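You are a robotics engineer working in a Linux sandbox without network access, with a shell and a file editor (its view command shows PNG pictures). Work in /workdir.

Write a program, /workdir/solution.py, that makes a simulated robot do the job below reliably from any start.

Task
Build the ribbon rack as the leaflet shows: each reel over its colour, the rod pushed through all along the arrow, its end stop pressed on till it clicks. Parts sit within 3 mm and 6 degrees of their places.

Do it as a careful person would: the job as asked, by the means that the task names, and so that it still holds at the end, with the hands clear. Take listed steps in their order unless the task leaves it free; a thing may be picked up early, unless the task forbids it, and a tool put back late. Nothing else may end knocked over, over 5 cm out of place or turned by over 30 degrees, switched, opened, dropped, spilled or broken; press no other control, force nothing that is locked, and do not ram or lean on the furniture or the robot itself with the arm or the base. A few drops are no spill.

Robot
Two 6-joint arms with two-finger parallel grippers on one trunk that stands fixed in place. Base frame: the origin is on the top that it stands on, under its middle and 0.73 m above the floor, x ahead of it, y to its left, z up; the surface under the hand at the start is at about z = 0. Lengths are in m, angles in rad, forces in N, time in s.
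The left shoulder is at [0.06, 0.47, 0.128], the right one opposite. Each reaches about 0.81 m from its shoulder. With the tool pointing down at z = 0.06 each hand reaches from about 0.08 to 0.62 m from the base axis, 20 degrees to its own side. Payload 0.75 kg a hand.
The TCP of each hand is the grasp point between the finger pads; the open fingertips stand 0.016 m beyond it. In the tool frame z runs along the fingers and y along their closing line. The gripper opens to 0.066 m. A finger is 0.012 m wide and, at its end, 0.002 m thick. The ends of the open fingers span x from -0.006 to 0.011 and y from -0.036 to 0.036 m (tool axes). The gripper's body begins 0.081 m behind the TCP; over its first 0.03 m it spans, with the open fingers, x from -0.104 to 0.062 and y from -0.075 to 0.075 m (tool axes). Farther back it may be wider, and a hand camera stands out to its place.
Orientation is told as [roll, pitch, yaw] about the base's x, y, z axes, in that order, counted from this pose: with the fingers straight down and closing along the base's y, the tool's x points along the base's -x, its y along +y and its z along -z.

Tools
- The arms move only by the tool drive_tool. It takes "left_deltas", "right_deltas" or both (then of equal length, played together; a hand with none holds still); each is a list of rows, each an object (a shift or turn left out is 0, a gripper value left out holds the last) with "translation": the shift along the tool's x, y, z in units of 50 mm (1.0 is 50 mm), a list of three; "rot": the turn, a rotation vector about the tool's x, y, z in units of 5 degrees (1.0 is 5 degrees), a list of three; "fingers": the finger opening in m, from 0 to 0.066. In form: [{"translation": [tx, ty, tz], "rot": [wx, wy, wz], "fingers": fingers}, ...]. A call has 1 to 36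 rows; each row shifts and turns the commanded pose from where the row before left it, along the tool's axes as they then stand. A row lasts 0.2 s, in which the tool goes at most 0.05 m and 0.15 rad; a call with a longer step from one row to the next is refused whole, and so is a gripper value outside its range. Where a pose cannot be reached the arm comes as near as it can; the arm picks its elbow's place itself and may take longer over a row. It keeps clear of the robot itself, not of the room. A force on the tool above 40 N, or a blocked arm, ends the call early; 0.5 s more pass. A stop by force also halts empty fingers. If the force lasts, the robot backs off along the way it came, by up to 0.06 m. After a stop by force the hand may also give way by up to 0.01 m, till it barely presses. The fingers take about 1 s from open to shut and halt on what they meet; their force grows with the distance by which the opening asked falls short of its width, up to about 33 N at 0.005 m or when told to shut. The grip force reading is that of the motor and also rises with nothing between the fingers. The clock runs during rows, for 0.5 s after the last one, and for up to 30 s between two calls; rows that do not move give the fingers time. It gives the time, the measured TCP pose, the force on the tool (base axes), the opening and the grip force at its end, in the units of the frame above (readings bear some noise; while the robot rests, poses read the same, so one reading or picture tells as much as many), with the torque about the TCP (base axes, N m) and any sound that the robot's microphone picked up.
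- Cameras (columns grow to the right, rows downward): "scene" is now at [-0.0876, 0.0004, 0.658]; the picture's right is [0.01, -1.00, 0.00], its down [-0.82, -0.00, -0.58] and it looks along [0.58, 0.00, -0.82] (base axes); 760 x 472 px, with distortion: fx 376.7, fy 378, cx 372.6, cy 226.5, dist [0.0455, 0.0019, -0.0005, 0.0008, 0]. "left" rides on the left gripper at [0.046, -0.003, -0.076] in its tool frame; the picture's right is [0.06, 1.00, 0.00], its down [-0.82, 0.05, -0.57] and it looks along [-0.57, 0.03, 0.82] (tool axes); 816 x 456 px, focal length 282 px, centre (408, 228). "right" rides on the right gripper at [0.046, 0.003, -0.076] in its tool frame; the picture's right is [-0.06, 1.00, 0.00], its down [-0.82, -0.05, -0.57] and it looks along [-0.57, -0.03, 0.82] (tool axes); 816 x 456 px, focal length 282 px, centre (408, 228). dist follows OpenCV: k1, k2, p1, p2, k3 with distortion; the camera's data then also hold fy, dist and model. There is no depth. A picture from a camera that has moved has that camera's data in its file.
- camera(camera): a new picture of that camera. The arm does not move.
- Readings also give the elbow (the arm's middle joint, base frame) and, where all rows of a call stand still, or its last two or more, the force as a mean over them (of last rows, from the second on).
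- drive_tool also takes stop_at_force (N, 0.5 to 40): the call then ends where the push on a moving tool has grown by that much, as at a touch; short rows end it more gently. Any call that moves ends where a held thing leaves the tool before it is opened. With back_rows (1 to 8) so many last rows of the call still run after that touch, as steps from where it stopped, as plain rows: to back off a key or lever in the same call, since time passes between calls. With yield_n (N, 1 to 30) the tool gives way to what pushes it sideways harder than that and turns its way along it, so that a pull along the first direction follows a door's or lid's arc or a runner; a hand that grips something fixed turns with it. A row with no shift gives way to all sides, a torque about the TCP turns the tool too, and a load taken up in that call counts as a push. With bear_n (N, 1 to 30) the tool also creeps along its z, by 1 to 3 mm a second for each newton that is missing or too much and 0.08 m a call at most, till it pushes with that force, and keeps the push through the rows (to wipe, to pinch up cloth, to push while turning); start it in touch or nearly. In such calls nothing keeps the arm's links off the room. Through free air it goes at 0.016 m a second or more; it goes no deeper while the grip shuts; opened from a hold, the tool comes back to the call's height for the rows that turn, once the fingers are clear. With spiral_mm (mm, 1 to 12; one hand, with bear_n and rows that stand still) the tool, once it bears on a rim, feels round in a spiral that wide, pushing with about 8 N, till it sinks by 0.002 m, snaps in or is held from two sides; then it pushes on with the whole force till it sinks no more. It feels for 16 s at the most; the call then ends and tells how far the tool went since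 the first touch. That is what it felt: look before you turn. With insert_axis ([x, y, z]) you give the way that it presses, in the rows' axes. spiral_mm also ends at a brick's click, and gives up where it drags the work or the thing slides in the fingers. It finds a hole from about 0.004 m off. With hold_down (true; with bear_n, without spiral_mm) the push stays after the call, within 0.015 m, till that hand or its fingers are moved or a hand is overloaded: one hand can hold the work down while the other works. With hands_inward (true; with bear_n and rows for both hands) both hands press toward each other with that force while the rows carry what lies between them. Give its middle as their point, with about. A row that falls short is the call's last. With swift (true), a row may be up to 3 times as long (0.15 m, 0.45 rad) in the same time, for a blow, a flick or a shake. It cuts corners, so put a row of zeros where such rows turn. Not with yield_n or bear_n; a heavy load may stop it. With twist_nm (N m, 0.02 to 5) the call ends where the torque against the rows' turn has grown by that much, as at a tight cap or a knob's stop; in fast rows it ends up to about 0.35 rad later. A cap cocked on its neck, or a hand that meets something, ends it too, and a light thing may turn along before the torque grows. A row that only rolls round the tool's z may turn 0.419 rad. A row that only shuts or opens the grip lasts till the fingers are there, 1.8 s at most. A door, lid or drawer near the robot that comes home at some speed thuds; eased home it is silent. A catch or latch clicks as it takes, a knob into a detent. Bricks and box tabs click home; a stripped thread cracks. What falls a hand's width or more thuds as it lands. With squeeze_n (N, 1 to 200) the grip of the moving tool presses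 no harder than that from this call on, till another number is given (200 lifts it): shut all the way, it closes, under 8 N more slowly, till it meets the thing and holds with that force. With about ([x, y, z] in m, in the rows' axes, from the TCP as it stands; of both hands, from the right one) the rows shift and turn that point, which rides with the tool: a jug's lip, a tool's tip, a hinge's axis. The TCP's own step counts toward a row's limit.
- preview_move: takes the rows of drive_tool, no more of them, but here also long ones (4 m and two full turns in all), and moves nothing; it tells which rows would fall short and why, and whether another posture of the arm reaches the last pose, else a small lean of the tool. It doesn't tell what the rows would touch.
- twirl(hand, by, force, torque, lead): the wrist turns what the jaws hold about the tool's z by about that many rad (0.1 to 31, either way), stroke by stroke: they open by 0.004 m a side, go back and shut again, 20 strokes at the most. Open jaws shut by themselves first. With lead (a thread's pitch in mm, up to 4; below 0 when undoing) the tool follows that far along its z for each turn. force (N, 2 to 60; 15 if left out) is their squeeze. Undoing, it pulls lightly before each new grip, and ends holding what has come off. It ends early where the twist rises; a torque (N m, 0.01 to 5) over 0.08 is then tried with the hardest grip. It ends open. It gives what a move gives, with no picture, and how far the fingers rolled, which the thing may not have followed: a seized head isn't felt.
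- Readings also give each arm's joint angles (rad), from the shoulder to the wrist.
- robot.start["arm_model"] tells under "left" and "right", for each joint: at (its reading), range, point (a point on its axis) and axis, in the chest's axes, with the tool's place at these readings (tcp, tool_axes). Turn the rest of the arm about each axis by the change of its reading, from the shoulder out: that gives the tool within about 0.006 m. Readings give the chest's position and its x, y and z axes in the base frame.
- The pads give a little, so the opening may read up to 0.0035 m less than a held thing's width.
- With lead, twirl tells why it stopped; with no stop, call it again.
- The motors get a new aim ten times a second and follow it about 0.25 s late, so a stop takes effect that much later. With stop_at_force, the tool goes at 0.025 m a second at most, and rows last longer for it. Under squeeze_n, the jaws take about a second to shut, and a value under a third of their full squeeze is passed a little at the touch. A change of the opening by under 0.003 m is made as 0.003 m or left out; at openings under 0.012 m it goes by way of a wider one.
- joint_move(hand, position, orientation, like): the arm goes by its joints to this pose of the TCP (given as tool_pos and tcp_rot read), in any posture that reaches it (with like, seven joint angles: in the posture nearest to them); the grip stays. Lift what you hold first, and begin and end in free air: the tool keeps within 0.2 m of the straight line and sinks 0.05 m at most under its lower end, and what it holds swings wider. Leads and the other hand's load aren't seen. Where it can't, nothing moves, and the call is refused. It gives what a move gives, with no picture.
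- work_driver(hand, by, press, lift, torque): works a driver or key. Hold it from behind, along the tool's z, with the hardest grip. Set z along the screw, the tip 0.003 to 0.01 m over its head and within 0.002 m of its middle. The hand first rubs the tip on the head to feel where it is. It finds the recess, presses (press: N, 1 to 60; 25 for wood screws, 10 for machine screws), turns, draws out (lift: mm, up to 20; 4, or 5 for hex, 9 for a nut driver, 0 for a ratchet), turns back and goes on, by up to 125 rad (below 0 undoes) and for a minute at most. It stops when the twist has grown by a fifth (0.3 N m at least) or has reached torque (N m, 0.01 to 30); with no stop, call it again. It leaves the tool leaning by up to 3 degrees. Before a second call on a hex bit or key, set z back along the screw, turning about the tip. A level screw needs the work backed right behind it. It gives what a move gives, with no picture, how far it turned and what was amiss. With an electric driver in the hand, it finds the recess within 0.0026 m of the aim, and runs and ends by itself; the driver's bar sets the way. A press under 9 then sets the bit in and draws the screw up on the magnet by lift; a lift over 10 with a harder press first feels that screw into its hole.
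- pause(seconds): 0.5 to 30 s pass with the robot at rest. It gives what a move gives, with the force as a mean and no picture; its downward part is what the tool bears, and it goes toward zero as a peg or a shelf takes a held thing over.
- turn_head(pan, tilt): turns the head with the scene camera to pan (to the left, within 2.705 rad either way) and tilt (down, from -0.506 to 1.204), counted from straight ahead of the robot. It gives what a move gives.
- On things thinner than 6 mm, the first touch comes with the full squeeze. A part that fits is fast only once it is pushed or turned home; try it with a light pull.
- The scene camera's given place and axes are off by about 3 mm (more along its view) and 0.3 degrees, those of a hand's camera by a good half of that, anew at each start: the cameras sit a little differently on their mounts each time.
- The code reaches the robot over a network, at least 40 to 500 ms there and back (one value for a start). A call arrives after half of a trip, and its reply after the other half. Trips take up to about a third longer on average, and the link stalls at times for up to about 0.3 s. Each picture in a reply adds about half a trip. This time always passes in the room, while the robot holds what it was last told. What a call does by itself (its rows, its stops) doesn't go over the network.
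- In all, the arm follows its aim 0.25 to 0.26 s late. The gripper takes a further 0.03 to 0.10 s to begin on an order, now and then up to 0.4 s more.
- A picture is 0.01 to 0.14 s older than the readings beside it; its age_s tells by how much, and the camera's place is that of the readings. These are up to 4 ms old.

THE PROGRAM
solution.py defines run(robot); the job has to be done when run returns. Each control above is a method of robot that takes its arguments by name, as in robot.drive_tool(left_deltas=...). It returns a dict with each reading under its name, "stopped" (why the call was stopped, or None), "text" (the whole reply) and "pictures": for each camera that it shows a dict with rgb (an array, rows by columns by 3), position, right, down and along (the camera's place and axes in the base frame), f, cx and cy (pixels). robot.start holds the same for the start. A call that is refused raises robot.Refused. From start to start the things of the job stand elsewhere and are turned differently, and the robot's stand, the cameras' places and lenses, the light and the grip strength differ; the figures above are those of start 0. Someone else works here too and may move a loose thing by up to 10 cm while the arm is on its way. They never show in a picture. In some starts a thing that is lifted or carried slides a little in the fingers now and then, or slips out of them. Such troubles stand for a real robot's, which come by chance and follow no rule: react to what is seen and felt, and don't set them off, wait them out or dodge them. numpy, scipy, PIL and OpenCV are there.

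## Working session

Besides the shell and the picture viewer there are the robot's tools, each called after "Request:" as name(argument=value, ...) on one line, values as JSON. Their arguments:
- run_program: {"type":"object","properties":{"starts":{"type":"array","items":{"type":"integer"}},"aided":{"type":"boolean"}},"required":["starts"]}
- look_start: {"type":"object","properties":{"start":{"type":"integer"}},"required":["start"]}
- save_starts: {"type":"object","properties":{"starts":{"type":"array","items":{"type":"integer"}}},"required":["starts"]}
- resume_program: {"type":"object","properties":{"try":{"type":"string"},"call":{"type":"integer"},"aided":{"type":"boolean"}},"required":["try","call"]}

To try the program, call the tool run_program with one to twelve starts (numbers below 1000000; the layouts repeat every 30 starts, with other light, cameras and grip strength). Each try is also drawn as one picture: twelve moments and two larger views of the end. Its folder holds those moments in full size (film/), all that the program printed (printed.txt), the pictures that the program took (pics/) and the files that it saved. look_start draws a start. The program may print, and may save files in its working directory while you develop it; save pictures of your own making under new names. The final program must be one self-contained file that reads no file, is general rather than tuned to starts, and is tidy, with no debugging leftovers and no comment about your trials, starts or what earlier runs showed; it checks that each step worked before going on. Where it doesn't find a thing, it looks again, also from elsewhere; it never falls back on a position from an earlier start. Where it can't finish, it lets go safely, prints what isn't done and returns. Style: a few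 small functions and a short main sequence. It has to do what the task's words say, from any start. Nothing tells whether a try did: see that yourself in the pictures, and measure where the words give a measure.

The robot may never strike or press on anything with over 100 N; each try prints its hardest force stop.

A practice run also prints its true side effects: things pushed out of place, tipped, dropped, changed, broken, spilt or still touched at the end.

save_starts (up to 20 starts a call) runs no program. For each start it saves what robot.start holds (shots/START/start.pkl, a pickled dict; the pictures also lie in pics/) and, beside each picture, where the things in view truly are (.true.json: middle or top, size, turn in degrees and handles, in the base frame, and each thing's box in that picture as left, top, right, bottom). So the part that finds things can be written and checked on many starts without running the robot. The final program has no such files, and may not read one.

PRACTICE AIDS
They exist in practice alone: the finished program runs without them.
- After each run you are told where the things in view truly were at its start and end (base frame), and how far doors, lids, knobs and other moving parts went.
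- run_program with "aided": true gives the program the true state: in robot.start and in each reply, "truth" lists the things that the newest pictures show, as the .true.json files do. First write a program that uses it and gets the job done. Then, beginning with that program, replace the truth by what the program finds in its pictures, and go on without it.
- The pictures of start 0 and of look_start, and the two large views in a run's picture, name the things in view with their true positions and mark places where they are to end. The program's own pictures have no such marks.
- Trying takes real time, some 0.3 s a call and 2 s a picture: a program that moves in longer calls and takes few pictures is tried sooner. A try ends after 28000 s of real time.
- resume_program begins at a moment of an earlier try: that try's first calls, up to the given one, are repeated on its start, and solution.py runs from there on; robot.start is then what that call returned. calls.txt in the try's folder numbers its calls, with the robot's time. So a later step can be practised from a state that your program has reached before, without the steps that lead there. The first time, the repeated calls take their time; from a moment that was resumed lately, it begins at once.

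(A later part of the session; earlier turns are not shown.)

```bash
cd /workdir; cat src/40_arm* src/50_hand* src/60_handling*
```

```text
# ---------------------------------------------------------------- the arms

DOWN = turn(y=180)
JOINT_LIMITS = np.array([(-170, 170), (-88, 78), (-99, 163), (-170, 170), (12, 123), (-171, 171)])
PLAY = np.array([(0.35, 0.5, 0.9, 0.35, 0.45, 0.4), (0, 2.5, 0.3, 0, 0, 0)])  # degrees, and more for each metre of reach
SAG = np.array([(0, -0.4, 0.5, 0, 0, 0), (0, 2.9, -0.3, 0, 0, 0)])
RUN_UP = np.array([0.3, 0.8, 0.5, 0.5, 0.5, 0.5])
STIFFNESS = np.array([1.25, 5, 5.2, 1.05, 1.4, 0.5])  # N m for each degree


class Trouble(Exception):
    """A step did not work out."""


class Arm:
    """One arm as its motors read it: kinematics, the pose last commanded (aim) and the lag of its joints."""

    def __init__(self, robot, side):
        self.robot, self.side, self.sign = robot, side, 1 if side == 'left' else -1
        model = robot.start['arm_model'][side]
        points = np.array([model['point'][i] for i in (1, 3, 5)] + [model['tcp']])
        self.shoulder = points[0] + robot.start['chest position']
        self.links = norm(np.diff(points, axis=0), axis=1)
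        self.take(robot.start)
        self.aim, self.goal, self.trim = self.reading, self.reading, np.zeros((2, 6))

    def take(self, reply):
        self.reply, self.opening = reply, reply[self.side + '_gripper_width']
        self.force = np.array(reply[self.side + '_contact_force'])
        self.reading = shift(*reply[self.side + '_tool_pos'])
        self.reading[:3, :3] = Rotation.from_euler('xyz', reply[self.side + '_tcp_rot']).as_matrix() @ DOWN[:3, :3]

    @property
    def joints(self):
        return self.inverse(self.reading)

    def forward(self, q):
        upper, fore, hand = self.links
        return (shift(*self.shoulder) @ turn(z=q[0]) @ turn(y=q[1]) @ shift(z=upper) @ turn(y=q[2]) @ shift(z=fore)
                @ turn(z=q[3]) @ turn(y=q[4]) @ turn(z=q[5]) @ shift(z=hand))

    def elbow(self, pose):
        q = self.inverse(pose)
        return apply(turn(z=q[0]) @ turn(y=q[1]), (0, 0, self.links[0])) + self.shoulder

    def inverse(self, pose):
        upper, fore, hand = self.links
        x, y, z = wrist = pose[:3, 3] - hand * pose[:3, 2] - self.shoulder
        elbow = np.arccos(np.clip((wrist @ wrist - upper ** 2 - fore ** 2) / (2 * upper * fore), -1, 0.975))
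        lean = np.arctan2(np.hypot(x, y), z) - np.arctan2(fore * np.sin(elbow), upper + fore * np.cos(elbow))
        q = np.degrees([np.arctan2(y, x), lean, elbow])
        rest = (turn(z=q[0]) @ turn(y=q[1] + q[2])).T @ pose
        angles = np.arctan2(rest[1, 2], rest[0, 2]), np.arccos(min(rest[2, 2], 1)), np.arctan2(rest[2, 1], -rest[2, 0])
        return np.concatenate([q, np.degrees(angles)])

    def room(self, pose):
        """Degrees left to the nearest end of a joint, or steps of 2 mm to the full stretch; below zero is out of reach."""
        q, wrist = self.inverse(pose), pose[:3, 3] - self.links[2] * pose[:3, 2] - self.shoulder
        stretch = (0.993 * self.links[:2].sum() - norm(wrist)) / (2 * MM)
        return min((q - JOINT_LIMITS[:, 0]).min(), (JOINT_LIMITS[:, 1] - q).min(), stretch)

    def clearance(self, points):
        """Steps of 2 mm between these points and the foot of the arm or the trunk."""
        to_foot = norm(points[:, :2] - self.shoulder[:2], axis=1) - 0.15 + 0.32 * points[:, 2]
        return min(to_foot.min(), norm(points[:, :2], axis=1).min() - 0.08) / (2 * MM)

    def reaches(self, pose):
        """Asks the robot whether it can come down to this pose, and go a little nearer to its shoulder."""
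        inward = (self.shoulder - pose[:3, 3]) * (1, 1, 0)
        line = self.line(self.aim, step(z=100) @ pose, 1)
        aims = [line[len(line) // 2], line[-1], shift(*4 * MM * inward / norm(inward)) @ pose]
        return 'fall short' not in self.robot.preview_move(**{self.side + '_deltas': self.rows(aims)})['text']

    def strain(self, force):
        """How far each joint has to be aimed ahead for the tool to push with this force."""
        q = self.joints
        shifts = np.array([(self.forward(q + nudge) - self.forward(q))[:3, 3] for nudge in 0.01 * np.eye(6)])
        return shifts @ force / np.radians(0.01) / STIFFNESS

    def rows(self, aims):
        steps = [between(a, b) for a, b in zip([self.aim] + aims, aims)]
        return [{'translation': (s[:3] / 0.05).tolist(), 'rot': (s[3:] / 5).tolist()} for s in steps]

    def play_out(self, aims):
        """Commands these poses, one a row."""
        for first in range(0, len(aims), 36):
            part = aims[first:first + 36]
            self.take(self.robot.drive_tool(**{self.side + '_deltas': self.rows(part)}))
            self.aim = part[-1]
            if self.reply['stopped'] or 'out of reach' in self.reply['text']:
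                self.aim = self.goal = self.reading
                note(self.reply['text'][:300])  # dev
                raise Trouble(f"the {self.side} arm was stopped: {self.reply['stopped'] or 'out of reach'}")

    def line(self, start, goal, pace):
        """Poses on a straight line; the tool turns the way round that the joints allow."""
        first, last = self.inverse(start), self.inverse(goal)
        swing = max(norm(between(start, goal)[3:]), abs(last[5] - first[5]) + abs(last[0] - first[0]))
        length = max(norm(goal[:3, 3] - start[:3, 3]), abs(last - first)[:3].max() / 200)
        count = int(max(length / pace, swing / 5.5)) + 1
        poses = []
        for part in np.arange(1, count + 1) / count:
            pose = self.forward(first + part * (last - first))
            pose[:3, 3] = start[:3, 3] + part * (goal[:3, 3] - start[:3, 3])
            poses.append(pose)
        return poses

    def joint_path(self, poses, pace):
        line = poses[:1]
        for goal in poses[1:]:
            if self.room(goal) < -8:
                raise Trouble(f'the {self.side} arm cannot reach {goal[:3, 3].round(3)}')
            line += self.line(line[-1], goal, pace)
        return np.array([self.inverse(pose) for pose in line])

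    def follow(self, path, gain=0):
        """Leads the joints along a path, each aimed ahead by its sag and by the play that friction gives it.

        With a gain, what a joint misses at the end trims its lag for the way that it last went.
        """
        lag, aims = path[0] - self.inverse(self.aim), []
        for before, q in zip(path, path[1:]):
            rising, most = np.int8(q > before), np.minimum(12 * abs(q - before), 1)
            reach = 1, norm(self.forward(q)[:2, 3] - self.shoulder[:2])
            wanted = rising.choose(self.trim) + reach @ (SAG + (0.5 - rising) * PLAY)
            lag += np.clip(wanted - lag, -most, most)
            aims.append(self.forward(q - lag))
        self.goal = self.forward(path[-1])
        self.play_out(aims)
        self.trim[rising, range(6)] += gain * np.clip(self.joints - path[-1], -0.6, 0.6) * (abs(wanted - lag) < 0.05)

    def run_up(self, goal, onward, gain):
        """Backs off, and comes to the goal with each joint moving the way that leads onward."""
        q, now = self.inverse(goal), self.joints
        back = q - np.where(self.inverse(onward) > q, RUN_UP, -RUN_UP)
        self.follow(np.linspace(now, back, int(abs(back - now).max() / 0.8) + 5), gain)
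        note('     back', (self.joints - back).round(2).tolist())  # dev
        self.follow(np.linspace(back, q, 7), gain)
        note('     forth', (self.joints - q).round(2).tolist(), self.trim.round(2).tolist())  # dev

    def jump(self, pose):
        """Goes by the joints to a pose, which is then the aim whatever that was before."""
        angles = Rotation.from_matrix(pose[:3, :3] @ DOWN[:3, :3]).as_euler('xyz')
        self.take(self.robot.joint_move(hand=self.side, position=pose[:3, 3].tolist(), orientation=angles.tolist(),
                                        like=self.reply[self.side + '_joint angles']))
        self.aim = self.goal = pose

    def grip(self, opening):
        """Sets the fingers' opening in mm."""
        if opening == 0 or abs(opening * MM - self.opening) > 2 * MM:
            self.take(self.robot.drive_tool(**{self.side + '_deltas': [{'fingers': min(opening, 66) * MM}]}))


# ---------------------------------------------------------------- the hands, steered by their cameras

FIRST_LOOK, NEXT_LOOK = (8, 8, 7, 3, 3, 3), (1.5, 1.5, 1.5, 0.7, 0.7, 0.7)
SEEN, SURE, CLEAR, ELBOW_ROOM, ENOUGH_ROOM = 0.3, 0.55, 0.105, 0.095, 16
HAND_CORNERS = np.array([(x, y, -60) for x in (-20, 20) for y in (-52, 52)] + [(-63, 0, -160)]) * MM
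HAND_BULK = np.array([(x, y * side, z) for side in (-1, 1) for x, y, z in (
    (-22, 75, -81), (22, 75, -81), (62, 20, -81), (-104, 20, -81), (-104, 20, -130), (-30, 30, -200), (30, 30, -200))]) * MM


class Lost(Trouble):
    """A thing is not where it was thought to be."""


class Hand(Arm):
    """An arm that knows from its pictures how far its tool truly lies from where it is read."""

    def __init__(self, robot, side, world):
        self.world, self.mate = world, None
        self.load = self.hold = self.way = self.source = None
        self.offset, self.skew = np.zeros(3), np.eye(3)
        super().__init__(robot, side)
        self.mount = inv(self.reading) @ View(robot.start['pictures'][side]).pose
        self.eye, self.home = self.mount, shift(0.3, 0.4 * self.sign, 0.26) @ DOWN

    @property
    def pose(self):
        pose = shift(*self.reading[:3, 3] + self.offset)
        pose[:3, :3] = self.skew @ self.reading[:3, :3]
        return pose

    @pose.setter
    def pose(self, pose):
        self.offset, self.skew = pose[:3, 3] - self.reading[:3, 3], pose[:3, :3] @ self.reading[:3, :3].T

    def take(self, reply):
        super().take(reply)
        if self.load:
            self.load.pose = self.pose @ self.hold

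    def as_read(self, pose):
        read = shift(*pose[:3, 3] - self.offset)
        read[:3, :3] = self.skew.T @ pose[:3, :3]
        return read

    def carrying(self, pose):
        """Where the tool has to be for its load to have this pose."""
        return pose @ inv(self.hold)

    def holds(self):
        if self.load:
            self.grip(0)
        return bool(self.load) and self.opening / MM > max(self.way.width - 4, 0.8)

    def raised(self, pose):
        """This tool pose, lifted till fingers and load pass over all things."""
        lowest = pose[2, 3] - 20 * MM
        if self.load:
            lowest = min(lowest, apply(pose @ self.hold, self.load.shape.corners)[:, 2].min())
        return shift(z=max(CLEAR - lowest, 0)) @ pose

    def move(self, *goals, pace=0.025):
        self.follow(self.joint_path([self.reading] + [self.as_read(goal) for goal in goals], pace))

    def margin(self, pose):
        """The least room that a pose leaves the joints, the hand and its load, as far as it matters."""
        read, points = self.as_read(pose), apply(pose, HAND_BULK)
        rooms = [ENOUGH_ROOM, self.room(read), self.clearance(apply(read, HAND_CORNERS)),
                 (ELBOW_ROOM - self.sign * (self.elbow(read) - self.shoulder)[1]) / (2 * MM)]
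        if self.load:
            load = apply(pose, np.linspace(0, apply(self.hold, self.load.shape.corners[::5]), 8).reshape(-1, 3))
            rooms, points = rooms + [self.clearance(load)], np.vstack([points, load])
        return min(*rooms, self.world.free_space(points) / (2 * MM))

    def roomy(self, poses, enough):
        """The first of these poses that leaves enough room, or else the one that leaves most."""
        return max(poses, key=lambda pose: min(self.margin(pose), enough))

    def fly(self, goal):
        """Goes over all things to the goal. Where the straight way is tight, it turns at a roomier place."""
        first, last = self.raised(self.pose), self.raised(goal)
        height, enough, flights = max(first[2, 3], last[2, 3]), min(self.margin(first), self.margin(last), 12) - 2, []
        spots = [first[:3, 3], last[:3, 3]] + [(x, y * self.sign, height) for y in (0.25, 0.12, 0.38) for x in (0.3, 0.38, 0.22)]
        for stops in [[]] + [[shift(*spot - end[:3, 3]) @ end for end in (first, last)] for spot in spots]:
            stops = [first, *stops, last]
            flight = [self.raised(pose) for a, b in zip(stops, stops[1:]) for pose in self.line(a, b, 0.029)]
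            flights.append((min(map(self.margin, flight)), flight))
            if flights[-1][0] > enough:
                break
        if len(flights) > 1: note('  FLY', self.side, enough, *[float(f[0]) for f in flights])  # dev
        self.move(first, *max(flights, key=lambda entry: entry[0])[1], goal, pace=0.03)
        self.trim -= self.trim.mean(0) / 2

    def feel(self, *goals, pace=0.002):
        """Goes on from the last goal where it may touch something."""
        self.follow(self.joint_path([self.goal] + [self.as_read(goal) for goal in goals], pace))

    def spiral(self, width=3):
        """Bears down and feels round for an opening. Tells whether the load sank; if not, it is lifted off."""
        before = self.reading  # dev
        self.take(self.robot.drive_tool(**{self.side + '_deltas': [{}] * 3}, bear_n=6, spiral_mm=width,
                                        insert_axis=(-self.pose[2, :3]).tolist()))
        self.aim = self.goal = self.reading
        note('  SPIRAL', ((self.reading - before)[:3, 3] * 1000).round(1), self.reply['stopped'])  # dev
        if self.reply['stopped']:
            return True
        self.feel(step(z=35) @ self.pose, pace=0.004)
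        self.jump(self.reading)
        return False

    def sink(self, goal, pace=0.002):
        """Goes down to a goal, and aims up to 6 mm lower where the hand stays above it. Returns that allowance."""
        extra = 0
        for _ in range(3):
            self.feel(shift(z=-extra) @ goal, pace=pace)
            short = self.pose[2, 3] - goal[2, 3]
            if short < 1.2 * MM or extra > 5 * MM:
                break
            extra = min(extra + short, 6 * MM)
        return shift(z=-extra)

    def settle(self, goal, onward, within, about=np.eye(4), tries=range(1, 8)):
        """Comes to the goal again and again till a frame on the tool misses by less than given (mm, degrees)."""
        for attempt in range(tries.stop):
            self.run_up(self.as_read(goal), self.as_read(onward), 0.7 / (1 + attempt / 4))
            miss = between(goal @ about, self.pose @ about)
            note('   settle', attempt, miss)  # dev
            if attempt in tries and (abs(miss) < in_metres(within) * (1 + attempt / 8)).all():
                return

    def park(self):
        self.fly(shift(*self.home[:3, 3] - self.pose[:3, 3]) @ self.pose if self.load else self.home)

    def picture(self):
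        view = View(self.robot.camera(camera=self.side)['pictures'][self.side])
        self.reading = view.pose @ inv(self.mount)
        return self.place_view(view)

    def place_view(self, view):
        view.pose = self.pose @ self.eye
        if self.load:
            self.load.pose = self.pose @ self.hold
        return view

    def clutter(self, bodies):
        """What may hide these bodies or lie behind them."""
        middle = self.pose[:3, 3]
        near = [b for b in self.world if b not in bodies and norm(b.pose[:3, 3] - middle) < 0.25 + b.shape.radius]
        return near + finger_bodies(self.pose, self.opening) + finger_bodies(self.mate.pose, self.mate.opening)

    def calibrate(self):
        """Finds from the open fingertips how the camera sits on the hand."""
        view = self.picture()
        tips, roots = (finger_bodies(self.pose, self.opening, [kind]) for kind in (FINGERTIPS, FINGER_ROOTS))
        share, _, twist = fit(view, tips, roots, view.pose, in_metres((2, 2, 2, 0.2, 0.2, 0.2)))
        note('calibrate', share, twist)  # dev
        if share > 0.4:
            self.eye = self.eye @ inv(from_twist(twist))

    def sight(self, support, slack=NEXT_LOOK):
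        """Takes a picture and corrects the tool's pose by a support and the things on it."""
        view, bodies = self.picture(), [b for b in self.world if b.on is support and not b.loose]
        for slack in dict.fromkeys((slack, FIRST_LOOK)):
            copies = [Body(b.name, b.shape, b.pose) for b in bodies]
            share, count, twist = fit(view, copies, self.clutter(bodies), self.pose, in_metres(slack), wide=slack[0] > 2)
            note('  sight', self.side, support.name, share, count, twist)  # dev
            if share > SEEN and count > 40:
                self.pose = self.pose @ inv(from_twist(twist))
                return self.place_view(view)
        shot(self, view, 'lost')  # dev
        raise Lost(f'the {support.name} is not where it was')

    def measure(self, view, body, slacks):
        """Corrects the pose of a body and of what rests on it, within one slack or, where that fits poorly, the next.

        A slack counts in the body's axes; a load turns about the fingers.
        """
        before = body.pose
        for slack in np.atleast_2d(slacks):
            pivot = body.pose @ shift(*inv(self.hold)[:3, 3]) if body is self.load else body.pose
            share, count, twist = fit(view, [body], self.clutter([body]), pivot, in_metres(slack), wide=max(slack) > 2)
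            note('  measure', self.side, body.name, share, count, twist)  # dev
            if share > SURE:
                break
        if share < SEEN:
            body.pose = before
        for b in self.world:
            if b.on is body and b is not body:
                b.pose = body.pose @ inv(before) @ b.pose
        if body is self.load:
            self.hold = inv(self.pose) @ body.pose
        return share >= SEEN


# ---------------------------------------------------------------- picking and placing

FLIPS = np.eye(4), turn(z=180)
BETWEEN_PADS = 1, 0, 1, 0, 1, 0
SNUG, LOOSE = (1, 1, 0.3, 1, 1, 1), (4, 4, 0.5, 0.5, 0.5, 4)


def lean(pitch):
    """A tool that closes along y and points down and, by the pitch, along x; its camera is on the side of -x."""
    return turn(y=-pitch) @ DOWN


Way = namedtuple('Way', 'cost grip width taken_as put_as')


def worth(hand, way):
    """The least room that a way of moving a part leaves the arm, less the way's own cost."""
    return min(hand.margin(shift(z=z) @ pose @ way.grip) for pose in (way.taken_as, way.put_as) for z in (0, 0.095)) - way.cost


def crowding(hand, part, way):
    """A cost for fingers that come within 3 mm of the table or of other things, and for the hand within 12 mm."""
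    fingers = np.vstack([(FINGER_POINTS + (0, way.width / 2 + 5, 0)) * (1, side, 1) for side in (-1, 1)]) * MM
    gaps = [3 * MM]
    for tool in (way.taken_as @ way.grip, way.put_as @ way.grip):
        near = [b for b in hand.world if b is not part and norm(b.pose[:3, 3] - tool[:3, 3]) < b.shape.radius + 0.13]
        for points, spare in ((apply(tool, fingers), 0), (apply(tool, HAND_BULK), 9 * MM)):
            gaps += [gap - spare for gap in (points[:, 2].min(), *(b.distance(points) for b in near))]
    return 3 * (3 - min(gaps) / MM)


def best_way(hand, part, ways):
    costs = [(crowding(hand, part, way), way) for way in ways]
    for cost, way in sorted(costs, key=lambda entry: entry[0] - worth(hand, entry[1]))[:20]:
        if cost > 24:
            continue
        hand.grip(way.width + 16)
        if all(hand.reaches(hand.as_read(pose @ way.grip)) for pose in (way.taken_as, way.put_as)):
            note(' WAY', hand.side, worth(hand, way), way.cost, crowding(hand, part, way), way.width, hand.inverse(way.taken_as @ way.grip).round().tolist(), hand.inverse(way.put_as @ way.grip).round().tolist())  # dev
            return way
        note(' refused', worth(hand, way))  # dev
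    raise Trouble(f'the {hand.side} arm finds no way to reach the {part.name} and its place')


def backed(tool, distance):
    """This tool pose, drawn back (mm) as steeply as it can go without moving along its closing line."""
    way = np.array([0, 0, 1]) - tool[2, 1] * tool[:3, 1]
    return step(*way * distance / norm(way)) @ tool


def grasp(hand, part, way, clear, slack=None, gap=10, peek=0):
    """Comes down on a part from so far (mm) above its grip and shuts the fingers on it, after a peek from along its x."""
    part.pose, grip, width = way.taken_as, way.grip, way.width
    above = step(z=25 + 30 * abs((part.pose @ grip)[2, 1]))
    hand.grip(width + 24)
    hand.fly(hand.roomy([above @ backed(part.pose @ step(x) @ grip, clear) for x in (peek, peek / 2, 0)], 2))
    hand.sight(part.on, FIRST_LOOK)
    hand.move(backed(part.pose @ grip, clear + 5))
    view = hand.sight(part.on)
    if not hand.measure(view, part, slack or (LOOSE if part.loose else SNUG)):
        shot(hand, view, 'missing')  # dev
        part.missing = True
        raise Lost(f'the {part.name} is not where it was')
    shot(hand, view, 'pick')  # dev
    goal = part.pose @ grip
    hand.grip(width + gap)
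    hand.settle(backed(goal, clear), goal, (2, 1.5, 3, 1, 1, 1), tries=range(4))
    hand.sink(goal, pace=0.005)
    note('  at part', between(part.pose, hand.pose @ inv(grip)))  # dev
    hand.grip(0)
    for rise in (1.5, 3, 4.5):
        if hand.opening / MM > width + 0.8:
            note('  opening', hand.opening * 1000, 'rise', rise)  # dev
            hand.grip(width + gap)
            hand.feel(step(z=rise) @ goal, pace=0.0005)
            hand.grip(0)
    if not -4 < hand.opening / MM - width < 0.8:
        note('  opening', hand.opening * 1000)  # dev
        raise Lost(f'the {part.name} was not gripped')
    hand.load, hand.way, hand.source = part, way._replace(taken_as=part.pose), part.on
    part.on, part.loose, part.missing = None, False, False
    hand.hold = from_twist(between(hand.pose, goal) * BETWEEN_PADS) @ inv(grip)
    note('  hold', hand.opening * 1000, between(inv(grip), hand.hold))  # dev


def pick(hand, part, ways, clear, **manner):
    """Takes a part in the best of these ways, unless the hand has it already, and returns that way."""
    if hand.load is not part:
        grasp(hand, part, best_way(hand, part, ways), clear, **manner)
        hand.feel(step(z=15) @ hand.pose, pace=0.004)
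        hand.move(hand.raised(hand.pose))
    return hand.way


def let_go(hand, support, opening):
    part, hand.load = hand.load, None
    hand.grip(opening)
    part.on = support
    hand.feel(backed(hand.pose, 12), pace=0.003)
    hand.move(backed(hand.pose, 30))


def withdraw(hand):
    """Takes a hand up and away, with its load if it still has one."""
    if not hand.holds():
        part, hand.load = hand.load, None
        if part:
            part.pose, part.on, part.loose, part.missing = hand.way.taken_as, hand.source, True, True
        hand.grip(hand.opening / MM + 10)
    hand.feel(backed(hand.pose, 12), pace=0.003)
    hand.park()


def on_deck(base, pose, x, y):
    """This upright pose, shifted to stand at a place (mm) on the deck."""
    return shift(*apply(base.pose, np.array([x, y, DECK]) * MM) - pose[:3, 3]) @ pose


def height(part, seat):
    return (part.pose[2, 3] - seat[2, 3]) / MM


def approach(hand, base, pose, slip):
    """Carries the load to 25 mm above a pose and looks how it is held; it may have slid by about the slip."""
    hand.fly(hand.carrying(step(z=25) @ pose))
    hand.measure(hand.sight(base, FIRST_LOOK), hand.load, slip)


def lower(hand, seat, z):
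    """Lowers the load to a height above its seat (mm). Tells whether it got there without being held up."""
    hand.feel(hand.carrying(step(z=z) @ seat))
    note('  DOWN', z, between(seat, hand.load.pose), hand.force, CALLS[0])  # dev
    return height(hand.load, seat) < z + 3


def rest(hand, base, spot, along):
    """Presses the load on a spot of the deck. Level there at a known height, it shows how far along an axis it is held."""
    part, free = hand.load, np.eye(6)[along]
    level = 1 - np.eye(6)[2] - np.eye(6)[4 - along]
    approach(hand, base, spot, (0.3, 0.3, 0.01, 0.3, 0.3, 0.5))
    lower(hand, spot, -7)
    view = hand.sight(base)
    part.pose = spot @ from_twist(between(spot, part.pose) * level)
    keep(hand, view, 'square%d' % CALLS[0])  # dev
    hand.measure(view, part, 0.01 + 0.4 * level + 2.6 * free)
    shot(hand, view, 'resting')  # dev
    note('  THEN resting', between(spot, part.pose), CALLS[0])  # dev


def insert(hand, base, start, enter, within, slip, tries=5):
    """Lines the load up at a start right above its place, and calls enter till that tells that it went in."""
    part = hand.load
    for attempt in range(tries):
        if height(part, start) < 0:
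            hand.feel(step(z=-height(part, start)) @ hand.pose, pace=0.004)
        hand.move(hand.carrying(step(z=4) @ start), pace=0.008)
        view = hand.sight(base)
        hand.measure(view, part, slip)
        shot(hand, view, 'above')  # dev
        hand.settle(hand.carrying(start), hand.carrying(step(z=-10) @ start), within, hand.hold)
        note(' START', part.name, attempt, between(start, part.pose), CALLS[0])  # dev
        if enter():
            note(' INSERT ok', part.name, attempt)  # dev
            return True
        note(' INSERT failed', part.name, attempt)  # dev
    return False


def set_down(hand, base, seat, z, slip, short):
    """Lowers the load the last of the way, and looks whether it has got to less than so much (mm) above its seat."""
    lower(hand, seat, z)
    view = hand.sight(base)
    hand.measure(view, hand.load, slip)
    shot(hand, view, 'in')  # dev
    note('  THEN', between(seat, hand.load.pose), CALLS[0])  # dev
    return height(hand.load, seat) < short


def check_seated(hand, part, seat, slack, look=NEXT_LOOK):
    part.pose, part.loose = seat, True
    view = hand.sight(part.on, look)
    seen = hand.measure(view, part, slack)
    misses = apply(part.pose - seat, part.shape.corners)
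    note(' SEATED', part.name, seen, between(seat, part.pose), CALLS[0])  # dev
    shot(hand, view, 'seated')  # dev
    if not seen or norm(misses.mean(0)) > 3 * MM or abs(misses[:, 2]).max() > 4.5 * MM:
        raise Trouble(f'the {part.name} does not sit right')
    part.loose = False


def check_from_aside(hand, part, seat, axis, slack):
    """Steps aside along an axis of the rack to look at a part's face, where its height and tilt show."""
    lookouts = [hand.raised(shift(*part.on.pose[:3, axis] * far) @ hand.pose) for far in (-0.09, -0.06, 0.09, 0.06)]
    hand.fly(hand.roomy(lookouts, 5))
    check_seated(hand, part, seat, slack, FIRST_LOOK)
    part.pose = seat


def sits(part, seat):
    return part.on is not None and not part.loose and norm(part.pose[:3, 3] - seat[:3, 3]) < 4 * MM


def make_way(worker):
    if worker.mate.pose[1, 3] * worker.mate.sign < 0.3:
        worker.mate.park()


def deliver(hands, part, base, seat, free_seats, ways, move):
    """Brings a part to its seat with one hand or, where none reaches both, by way of a free seat."""
    def value(plan):
        return min(max(worth(hand, way) for way in ways(a, b)) for hand, a, b in plan) - 7 * len(plan)
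    for hand in hands:
        if hand.load is part:
            move(hand, part, base, seat)
    if sits(part, seat):
        return
    plans = [[(hand, part.pose, seat)] for hand in hands]
    first, second = sorted(hands, key=lambda hand: norm(hand.shoulder - part.pose[:3, 3]))
    plan = max(plans + [[(first, part.pose, via), (second, via, seat)] for via in free_seats], key=value)
    note('PLAN', part.name, [(hand.side, round(max(worth(hand, way) for way in ways(a, b))), round((inv(base.pose) @ b)[0, 3] * 1000)) for hand, a, b in plan])  # dev
    for hand, _, goal in plan:
        make_way(hand)
        move(hand, part, base, goal)
```

```bash
cd /workdir; cat src/70_steps* src/78_bar* src/90_main* src/36_kit* src/35_find*
```

```text
# ---------------------------------------------------------------- dividers and reels

REEL_SLIP = (1, 0.5, 0.5, 0.01, 0.5, 0.5), (1, 8, 8, 0.01, 0.5, 0.5)


def slot(base, x):
    return base.pose @ step(x, ROW, DECK - 12)


def cradle(base, x):
    return base.pose @ step(x, ROW, DECK + 29.3)


def divider_ways(pose, seat):
    grips = [(abs(pitch - 20) / 10, step(z=36) @ turn(z=90) @ lean(pitch), 12) for pitch in range(-30, 41, 10)]
    grips += [(9, step(z=36) @ lean(pitch), 46) for pitch in (-25, -10, 10, 25)]
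    return [Way(*grip, pose @ a, seat @ b) for grip in grips for a in FLIPS for b in FLIPS]


def reel_ways(pose, seat):
    in_tray = pose[2, 3] < (DECK + 20) * MM
    return [Way(max(abs(pitch - 18) / 10, (pitch - 23) / 3) + abs(roll) / 30,
                step(0, -3, 20.5) @ turn(z=90) @ lean(pitch) @ step(-8, 0, -16), 24, pose @ a @ turn(x=roll), seat @ b)
            for pitch in range(2, 43, 8) for roll in ((-30, -15, 0) if in_tray else (0,)) for a in FLIPS for b in FLIPS]


def standing_places(base):
    return [on_deck(base, base.pose, x, FRONT) for x in range(-80, 81, 20)]


def move_divider(hand, part, base, seat):
    def enter():
        return lower(hand, seat, 7) and lower(hand, seat, 0.5) or hand.spiral(2)
    way = pick(hand, part, divider_ways(part.pose, seat), 45, gap=12)
    seat = way.put_as
    spots = [shift(*(place - seat)[:3, 3]) @ seat for place in standing_places(base)]
    spot = max(spots, key=lambda spot: min(hand.margin(hand.carrying(spot)), 8) / 4 - norm(spot - seat) / 0.02)
    rest(hand, base, spot, 1)
    if abs(seat[2, 3] - spot[2, 3]) < MM:
        hand.feel(hand.pose)
        let_go(hand, base, way.width + 12)
        part.loose = True
        return
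    if not insert(hand, base, step(z=22) @ seat, enter, (0.6, 0.7, 2.5, 1, 1, 0.5), (1, 0.4, 0.1, 0.2, 0.5, 0.5), tries=2):
        raise Trouble('the divider does not go in')
    let_go(hand, base, way.width + 12)
    check_from_aside(hand, part, seat, 0, (0.5, 3, 3, 8, 0.5, 0.5))


def move_reel(hand, part, base, seat):
    def tried(aim):
        def enter():
            return lower(hand, aim, 39) and set_down(hand, base, aim, 3.5, REEL_SLIP, 16)
        return insert(hand, base, step(z=52) @ aim, enter, (0.7, 2, 3, 9, 1, 1), REEL_SLIP, tries=1)
    seat = pick(hand, part, reel_ways(part.pose, seat), 15).put_as
    approach(hand, base, seat @ step(0, -25, 46), REEL_SLIP)
    if not any(tried(seat @ step(x)) for x in (0, -1.8, 1.8, -3.5, 3.5)):
        raise Trouble(f'the {part.name} does not go in')
    let_go(hand, base, 32)
    check_seated(hand, part, seat, [(1, 0.3, 2, 0.01, 1, 1), (1, 9, 4, 0.01, 1, 1)])


def from_the_right(base, places):
    return sorted(places, key=lambda x: slot(base, x)[1, 3])


def set_divider(hands, kit, part, x):
    deliver(hands, part, kit.base, slot(kit.base, x), standing_places(kit.base), divider_ways, move_divider)


def set_reel(hands, kit, part, x, free):
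    deliver(hands, part, kit.base, cradle(kit.base, x), [cradle(kit.base, at) for at in free], reel_ways, move_reel)


# ---------------------------------------------------------------- guide bar and scale

def bar_seat(base):
    return base.pose @ step(0, PEGS[0][1], DECK + 4)


def bar_ways(pose, seat):
    """Grips near the middle, where the bar cannot swing down between the pads."""
    return [Way(abs(pitch - 5) / 8 + abs(x - 15) / 6, step(x) @ tips_below(pitch, -2), 14, pose @ a, seat @ b)
            for x in (15, -15, -40) for pitch in range(-15, 46, 10) for a in FLIPS for b in FLIPS]


def move_bar(hand, bar, base, seat):
    def enter():
        return (lower(hand, seat, 9) and lower(hand, seat, 1) or hand.spiral()) and height(bar, seat) < 9
    seat = pick(hand, bar, bar_ways(bar.pose, seat), 20).put_as
    rest(hand, base, on_deck(base, seat, 0, GROOVE), 0)
    if not insert(hand, base, step(z=25) @ seat, enter, (0.8, 0.6, 2, 2, 0.6, 0.2), (0.01, 0.3, 0.01, 0.3, 1.5, 0.5), tries=3):
        raise Trouble('the guide bar does not go onto the pegs')
    let_go(hand, base, 22)
    check_from_aside(hand, bar, seat, 1, (0.5, 0.5, 5, 0.3, 2, 0.3))


def scale_seat(base):
    return base.pose @ step(0, GROOVE, DECK - 12)


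def scale_ways(pose, seat):
    """In its holder the scale shows its numbers to the robot; in the groove they have to face the rack's front."""
    back = seat[:3, 1] if norm(pose[:3, 3] - seat[:3, 3]) < 0.03 else (1, 0, 0)
    pose = max((pose @ flip for flip in FLIPS), key=lambda pose: pose[:3, 1] @ back)
    return [Way(abs(pitch - 5) / 12 + abs(x) / 6, step(x, 0, 30) @ tips_below(pitch, 15), 3, pose @ a, seat @ a)
            for x in (0, -25, 25, -50, 50, -85) for pitch in range(-25, 46, 10) for a in FLIPS]


def slide_home(hand, seat):
    """With one end in the groove, slides the scale along till the other end drops in."""
    way = -np.sign(between(seat, hand.load.pose)[0])
    return any(lower(hand, seat @ step(way * x), 0) for x in (0, 3, 6, 9, 3, -3, -6, -9))


def move_scale(hand, scale, base, seat):
    def enter():
        return (lower(hand, seat, 6.5) or hand.spiral()) and height(scale, seat) < 9.5 and slide_home(hand, seat)
    seat = pick(hand, scale, scale_ways(scale.pose, seat), 25, gap=14).put_as
    rest(hand, base, on_deck(base, seat, 0, GROOVE + 5.5), 0)
    if not insert(hand, base, step(z=21) @ seat, enter, (1, 0.5, 2, 1, 0.6, 0.2), (0.01, 0.3, 0.01, 0.5, 0.01, 0.5), tries=3):
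        raise Trouble('the scale does not go into the groove')
    let_go(hand, base, 12)
    check_from_aside(hand, scale, seat, 1, (2, 0.3, 5, 1, 2.5, 0.3))


def set_bar(hands, kit):
    deliver(hands, kit.bar, kit.base, bar_seat(kit.base), [], bar_ways, move_bar)


def set_scale(hands, kit):
    deliver(hands, kit.scale, kit.base, scale_seat(kit.base), [], scale_ways, move_scale)


# ---------------------------------------------------------------- the job

GLANCES = (0, 0), (0.3, 0.08), (-0.3, 0.08), (0, -0.15)
TRIES = 5


def survey(robot, kit, supports, near):
    """Finds these supports with the things on them, turning the head to look again where one is missed."""
    pan, tilt = robot.start['head pan, tilt']
    for glance, (aside, down) in enumerate(GLANCES):
        if glance:
            robot.turn_head(pan=pan + aside, tilt=tilt + down)
        view = Overview(robot.camera(camera='scene')['pictures']['scene'])
        supports = [support for support in supports if not kit.locate(view, support, near)]
        overview(view, kit)  # dev
        if not supports:
            return
    raise Trouble(f'the {supports[0].name} is not found')


def get_ready(robot, kit):
    hands = [Hand(robot, side, kit) for side in ('left', 'right')]
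    hands[0].mate, hands[1].mate = hands[::-1]
    for hand in hands:
        hand.jump(hand.home)
        hand.calibrate()
    return hands


def recover(robot, hands, kit):
    """Takes the hands out of the way and looks anew where the things are."""
    for hand in sorted(hands, key=lambda hand: bool(hand.load)):
        withdraw(hand)
        if not hand.load:
            hand.jump(hand.home)
    free, before = [b for b in kit.parts if all(b is not hand.load for hand in hands)], kit.base.pose
    wanted = [kit.base, *(b if b.missing else b.on for b in free)]
    survey(robot, kit, list(dict.fromkeys(wanted)), 0.15)
    for hand in hands:
        if hand.load:
            hand.way = hand.way._replace(put_as=kit.base.pose @ inv(before) @ hand.way.put_as)


def steps(kit):
    """The leaflet's steps, each as its name, its function and what that needs besides the hands and the kit."""
    slots, cradles = from_the_right(kit.base, SLOTS), from_the_right(kit.base, CRADLES.values())
    dividers, reels = sorted(kit.dividers, key=lambda b: b.pose[1, 3]), {CRADLES[b.name]: b for b in kit.reels}
    return [*((f'divider {i + 1}', set_divider, dividers[i], x) for i, x in enumerate(slots)),
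            *((reels[x].name, set_reel, reels[x], x, cradles[i + 1:]) for i, x in enumerate(cradles)),
            ('threading the rod', thread_rod), ('pushing the rod home', push_rod_home), ('end stop', set_stop),
            ('guide bar', set_bar), ('scale', set_scale)]


def persist(robot, hands, kit, name, task, *needs):
    save(name, kit, hands)  # dev
    for attempt in range(TRIES):
        try:
            if attempt:
                save(f'{name} trouble{attempt}', kit, hands)  # dev
                recover(robot, hands, kit)
            return task(hands, kit, *needs)
        except (Trouble, robot.Refused) as trouble:
            print(f'{name}: {trouble}')
            note('TROUBLE', name, trouble)  # dev
    raise Trouble(f'gave up after {TRIES} attempts')


def put_down(hand):
    """Lays the load on the barest spot of the table within the hand's reach."""
    load, others = hand.load, [b for b in hand.world if b is not hand.load]
    points = apply(load.pose, np.linspace(0, load.shape.corners[::5], 5).reshape(-1, 3))
    moves = [shift(*np.r_[(x, y * hand.sign) - load.pose[:2, 3], -points[:, 2].min()]) for x in np.arange(0.1, 0.6, 0.05) for y in np.arange(0.1, 0.5, 0.05)]
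    best = max(moves, key=lambda move: min(hand.margin(move @ hand.pose) * 2 * MM,
                                           *(b.distance(apply(move, points)) for b in others))) @ hand.pose
    hand.fly(step(z=25) @ best)
    hand.sink(best)
    let_go(hand, load, hand.way.width + 12)


def finish(robot, hands):
    for hand in hands:
        try:
            withdraw(hand)
            if hand.load:
                put_down(hand)
                hand.park()
        except (Trouble, robot.Refused) as trouble:
            print(f'The {hand.side} hand could not be taken clear: {trouble}')


def run(robot):
    robot = Counted(robot)  # dev
    kit, hands, todo = Kit(), [], [('the whole rack',)]
    try:
        hands = get_ready(robot, kit)
        survey(robot, kit, [b for b in kit if b.on is b], 1.0)
        todo = steps(kit)
        while todo:
            persist(robot, hands, kit, *todo[0])
            del todo[0]
    except (Trouble, robot.Refused) as trouble:
        print(f"Not done: {', '.join(name for name, *_ in todo)} ({trouble}).")
    finish(robot, hands)


class Kit(list):
    """All the things, each group laid out as it is packed, till a picture tells where it stands."""

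    def __init__(self):
        def thing(name, shape, on=None, at=(0, 0, 0)):
            self.append(Body(name, shape, step(*at), on))
            return self[-1]
        super().__init__()
        self.base, self.bar = thing('base', BASE), thing('guide bar', BAR)
        tray = thing('divider tray', DIVIDER_TRAY)
        self.dividers = [thing('divider', DIVIDER, tray, (44 * (i - 2.5), 0, 6)) for i in range(6)]
        tray = thing('rod tray', ROD_TRAY)
        self.rod, self.stop = thing('rod', ROD, tray, (0, 0, 25)), thing('end stop', STOP, tray, (0, -51, 16))
        self.scale = thing('scale', SCALE, thing('scale holder', SCALE_TRAY), (0, 0, 4))
        tray = thing('reel tray', REEL_TRAY)
        self.reels = [thing('reel', ANY_REEL, tray, (55 * (i - 2), 0, 34)) for i in range(5)]
        self.leaflet = thing('leaflet', LEAFLET, at=(2000, 0, 0))
        self.parts, self.sides = [*self.dividers, *self.reels, self.rod, self.stop, self.bar, self.scale], (-1.0, 1.0)

    def split(self, support):
        """A support with what rests on it, and all else."""
        return [b for b in self if b.on is support], [b for b in self if b.on is not support]

    def free_space(self, points):
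        """How far these points keep from the leaflet and from the table's sides, where there may be walls."""
        return min(self.leaflet.distance(points), points[:, 1].min() - self.sides[0], self.sides[1] - points[:, 1].max())

    def locate(self, view, support, near=1.0):
        group, others = self.split(support)
        if support.missing:
            return self.search(view, support)
        if support is self.leaflet:
            self.sides = view.table[:, 1].min(), view.table[:, 1].max()
            support.pose = shift(self.base.pose[0, 3] + 0.13, self.base.pose[1, 3]) @ turn(z=-90)
            return fit(view, group, others, support.pose, in_metres((90, 35, 0.01, 0.01, 0.01, 8)))[0] > 0.2
        if support is self.reels[0].on and self.reels[0].name == 'reel':
            view.find(group, others)
            self.tell_colours(view)
            near = 0.03
        return view.find(group, others, near) > FOUND

    def search(self, view, part):
        """Looks for a missing part where it was last, and all over the table, whichever side it lies on."""
        others = [b for b in self if b is not part]
        best = max(FOUND, view.resemblance([part], others) + 0.15)
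        for lying in (np.eye(4), turn(x=90), turn(y=90)):
            heights = apply(lying, part.shape.corners)[:, 2]
            guess = Body(part.name, part.shape, shift(z=-heights.min()) @ lying)
            score = view.find([guess], others) if np.ptp(heights) < 0.065 else 0
            if score > best:
                best, part.pose, part.on, part.loose = score, guess.pose, part, False
        part.missing = best <= FOUND
        return not part.missing

    def tell_colours(self, view):
        costs = [[-view.resemblance([Body(name, shape, reel.pose)], [b for b in self if b is not reel])
                  for name, shape in REELS.items()] for reel in self.reels]
        note(np.round(costs, 2))  # dev
        for reel, index in zip(self.reels, linear_sum_assignment(costs)[1]):
            reel.name, reel.shape = list(REELS.items())[index]


# ---------------------------------------------------------------- searching the table

FOUND = 0.66
TONE_SPREAD = np.float32([0.6, 0.13, 0.16])
TABLE_TOP = np.mgrid[0.04:0.72:0.006, -0.66:0.66:0.006, 0:1].reshape(3, -1).T
TABLE_TONE = tone(np.array(TABLE))


def unlike(tones, wanted):
    """From 0 to 1, how much tones differ from the wanted ones; strong colours may differ more."""
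    square = np.square((tones - np.float32(wanted)) / TONE_SPREAD).sum(-1) / (1 + norm(wanted[..., 1:], axis=-1)) ** 2
    return square / (1 + square)


class Overview(View):
    """A picture of the whole table, its colour cast taken out by the table's own colour."""

    def __init__(self, picture):
        super().__init__(picture)
        self.tones = np.float32(tone(self.rgb))
        self.tones += TABLE_TONE - np.median(self.tones_at(TABLE_TOP[norm(TABLE_TOP - (0.28, 0, 0), axis=1) < 0.25]), axis=0)
        bare = TABLE_TOP[unlike(self.tones_at(TABLE_TOP), TABLE_TONE) < 0.1, :2]
        self.table = TABLE_TOP[Delaunay(bare[ConvexHull(bare).vertices]).find_simplex(TABLE_TOP[:, :2]) >= 0]

    def tones_at(self, points):
        pixels = np.clip(self.project(points)[0] + 0.5, 0, self.size - 1).astype(int)
        return self.tones[pixels[..., 1], pixels[..., 0]]

    def probes(self, bodies, others, count):
        """Points on some bodies and close round them, and the tones that they may show; an unknown colour is any ribbon's."""
        corners = self.project(np.vstack([apply(b.pose, b.shape.corners) for b in bodies]))[0]
        (left, top), (right, bottom) = np.clip([corners.min(0) - 5, corners.max(0) + 5], 0, self.size).astype(int)
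        grid = np.mgrid[left:right + 1, top:bottom + 1]
        pixels, size = grid.reshape(2, -1).T, grid.shape[1:]
        depth, body, _, colour, shade = self.cast(bodies + others, pixels)
        close = cv2.dilate(np.uint8((body >= 0) & (body < len(bodies))).reshape(size), np.ones((7, 7)))
        pick = np.random.default_rng(0).permutation(np.flatnonzero(close))[:count]
        paints = RIBBONS.values() if np.isnan(colour).any() else [TABLE]
        drawn = [np.float32(np.where(np.isnan(colour), paint, colour) * (1 - 0.8 * shade[:, None])) for paint in paints]
        wanted = [tone(cv2.GaussianBlur(d.reshape(*size, 3), (0, 0), 1.1).reshape(-1, 3)[pick]) for d in drawn]
        points = self.pose[:3, 3] + self.rays(pixels) * np.nan_to_num(depth, posinf=0)[:, None]
        return np.where(body[:, None] < 0, self.on_level(pixels, 0), points)[pick], np.array(wanted)

    def misfit(self, points, wanted):
        tones = self.tones_at(points)
        return np.min([unlike(tones, w[:points.shape[-2]]) for w in wanted], axis=0).mean(-1)

    def resemblance(self, bodies, others):
        """From 0 to 1, how well the picture bears out the colours and the edges of these bodies."""
        return 0.75 * (1 - self.misfit(*self.probes(bodies, others, 2000))) + 0.25 * agreement(self, bodies, others)[0]

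    def candidates(self, bodies, places):
        """The likeliest poses for the first body, with the rest fixed to it; yaws count from the line of sight."""
        home, ahead, found = bodies[0].pose, shift(0.32, self.pose[1, 3]), []
        bearings = np.arctan2(places[:, 1] - self.pose[1, 3], places[:, 0] - self.pose[0, 3])
        frames = np.tile(np.eye(4), (len(places), 1, 1))
        frames[:, :3, :3], frames[:, :3, 3] = Rotation.from_rotvec(np.outer(bearings, (0, 0, 1))).as_matrix(), places
        for yaw in np.arange(0, 360, min(0.7 / bodies[0].shape.radius, 15)):
            level = turn(z=yaw) @ shift(*-home[:2, 3]) @ home
            points, wanted = self.probes([Body(b.name, b.shape, ahead @ level @ inv(home) @ b.pose) for b in bodies], [], 600)
            best = frames
            for count, kept in ((25, 400), (120, 40), (600, 3)):
                misfit = self.misfit((points[:count] - ahead[:3, 3]) @ best[:, :3, :3].swapaxes(1, 2) + best[:, None, :3, 3], wanted)
                best = best[np.argsort(misfit)[:kept]]
            found += zip(np.sort(misfit), best @ level)
        poses = []
        for _, pose in sorted(found, key=lambda entry: entry[0]):
            if len(poses) < 4 and all(norm(between(pose, other) / in_metres([15] * 6)) > 1 for other in poses):
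                poses.append(pose)
        return poses

    def polish(self, bodies, others):
        """Slides and turns the bodies a little, first onto their colours and then onto their edges."""
        points, wanted = self.probes(bodies, others, 1200)
        pivot, best, random = shift(*bodies[0].pose[:3, 3]), np.zeros(6), np.random.default_rng(0)
        for spread in (8, 5, 3, 1.5):
            twists = [best, *(best + in_metres(random.normal(0, spread, (100, 6)) * (1, 1, 0, 0, 0, 0.3)))]
            best = twists[self.misfit(np.array([apply(pivot @ from_twist(t) @ inv(pivot), points) for t in twists]), wanted).argmin()]
        move_bodies(bodies, pivot, best)
        fit(self, bodies, others, pivot, in_metres((2, 2, 0.01, 0.01, 0.01, 1.5)), wide=False)

    def find(self, bodies, others, near=1.0):
        """Slides and turns the bodies as one to where the picture shows them best. Returns the resemblance there."""
        first, results = bodies[0], []
        places = self.table[norm(self.table[:, :2] - first.pose[:2, 3], axis=1) < near]
        height = apply(first.pose, first.shape.corners)[:, 2].mean()
        places = places[unlike(self.tones_at(places + (0, 0, height)), TABLE_TONE) > 0.2]
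        places = places[self.cast(others, self.project(places + (0, 0, height))[0])[1] < 0]
        for pose in self.candidates(bodies, places):
            move_bodies(bodies, np.eye(4), to_twist(pose @ inv(first.pose)))
            self.polish(bodies, others)
            results.append((self.resemblance(bodies, others), first.pose))
        note('   find', first.name, len(places), *[float(r[0]) for r in results])  # dev
        score, pose = max(results, key=lambda result: result[0], default=(0, first.pose))
        move_bodies(bodies, np.eye(4), to_twist(pose @ inv(first.pose)))
        return score
```

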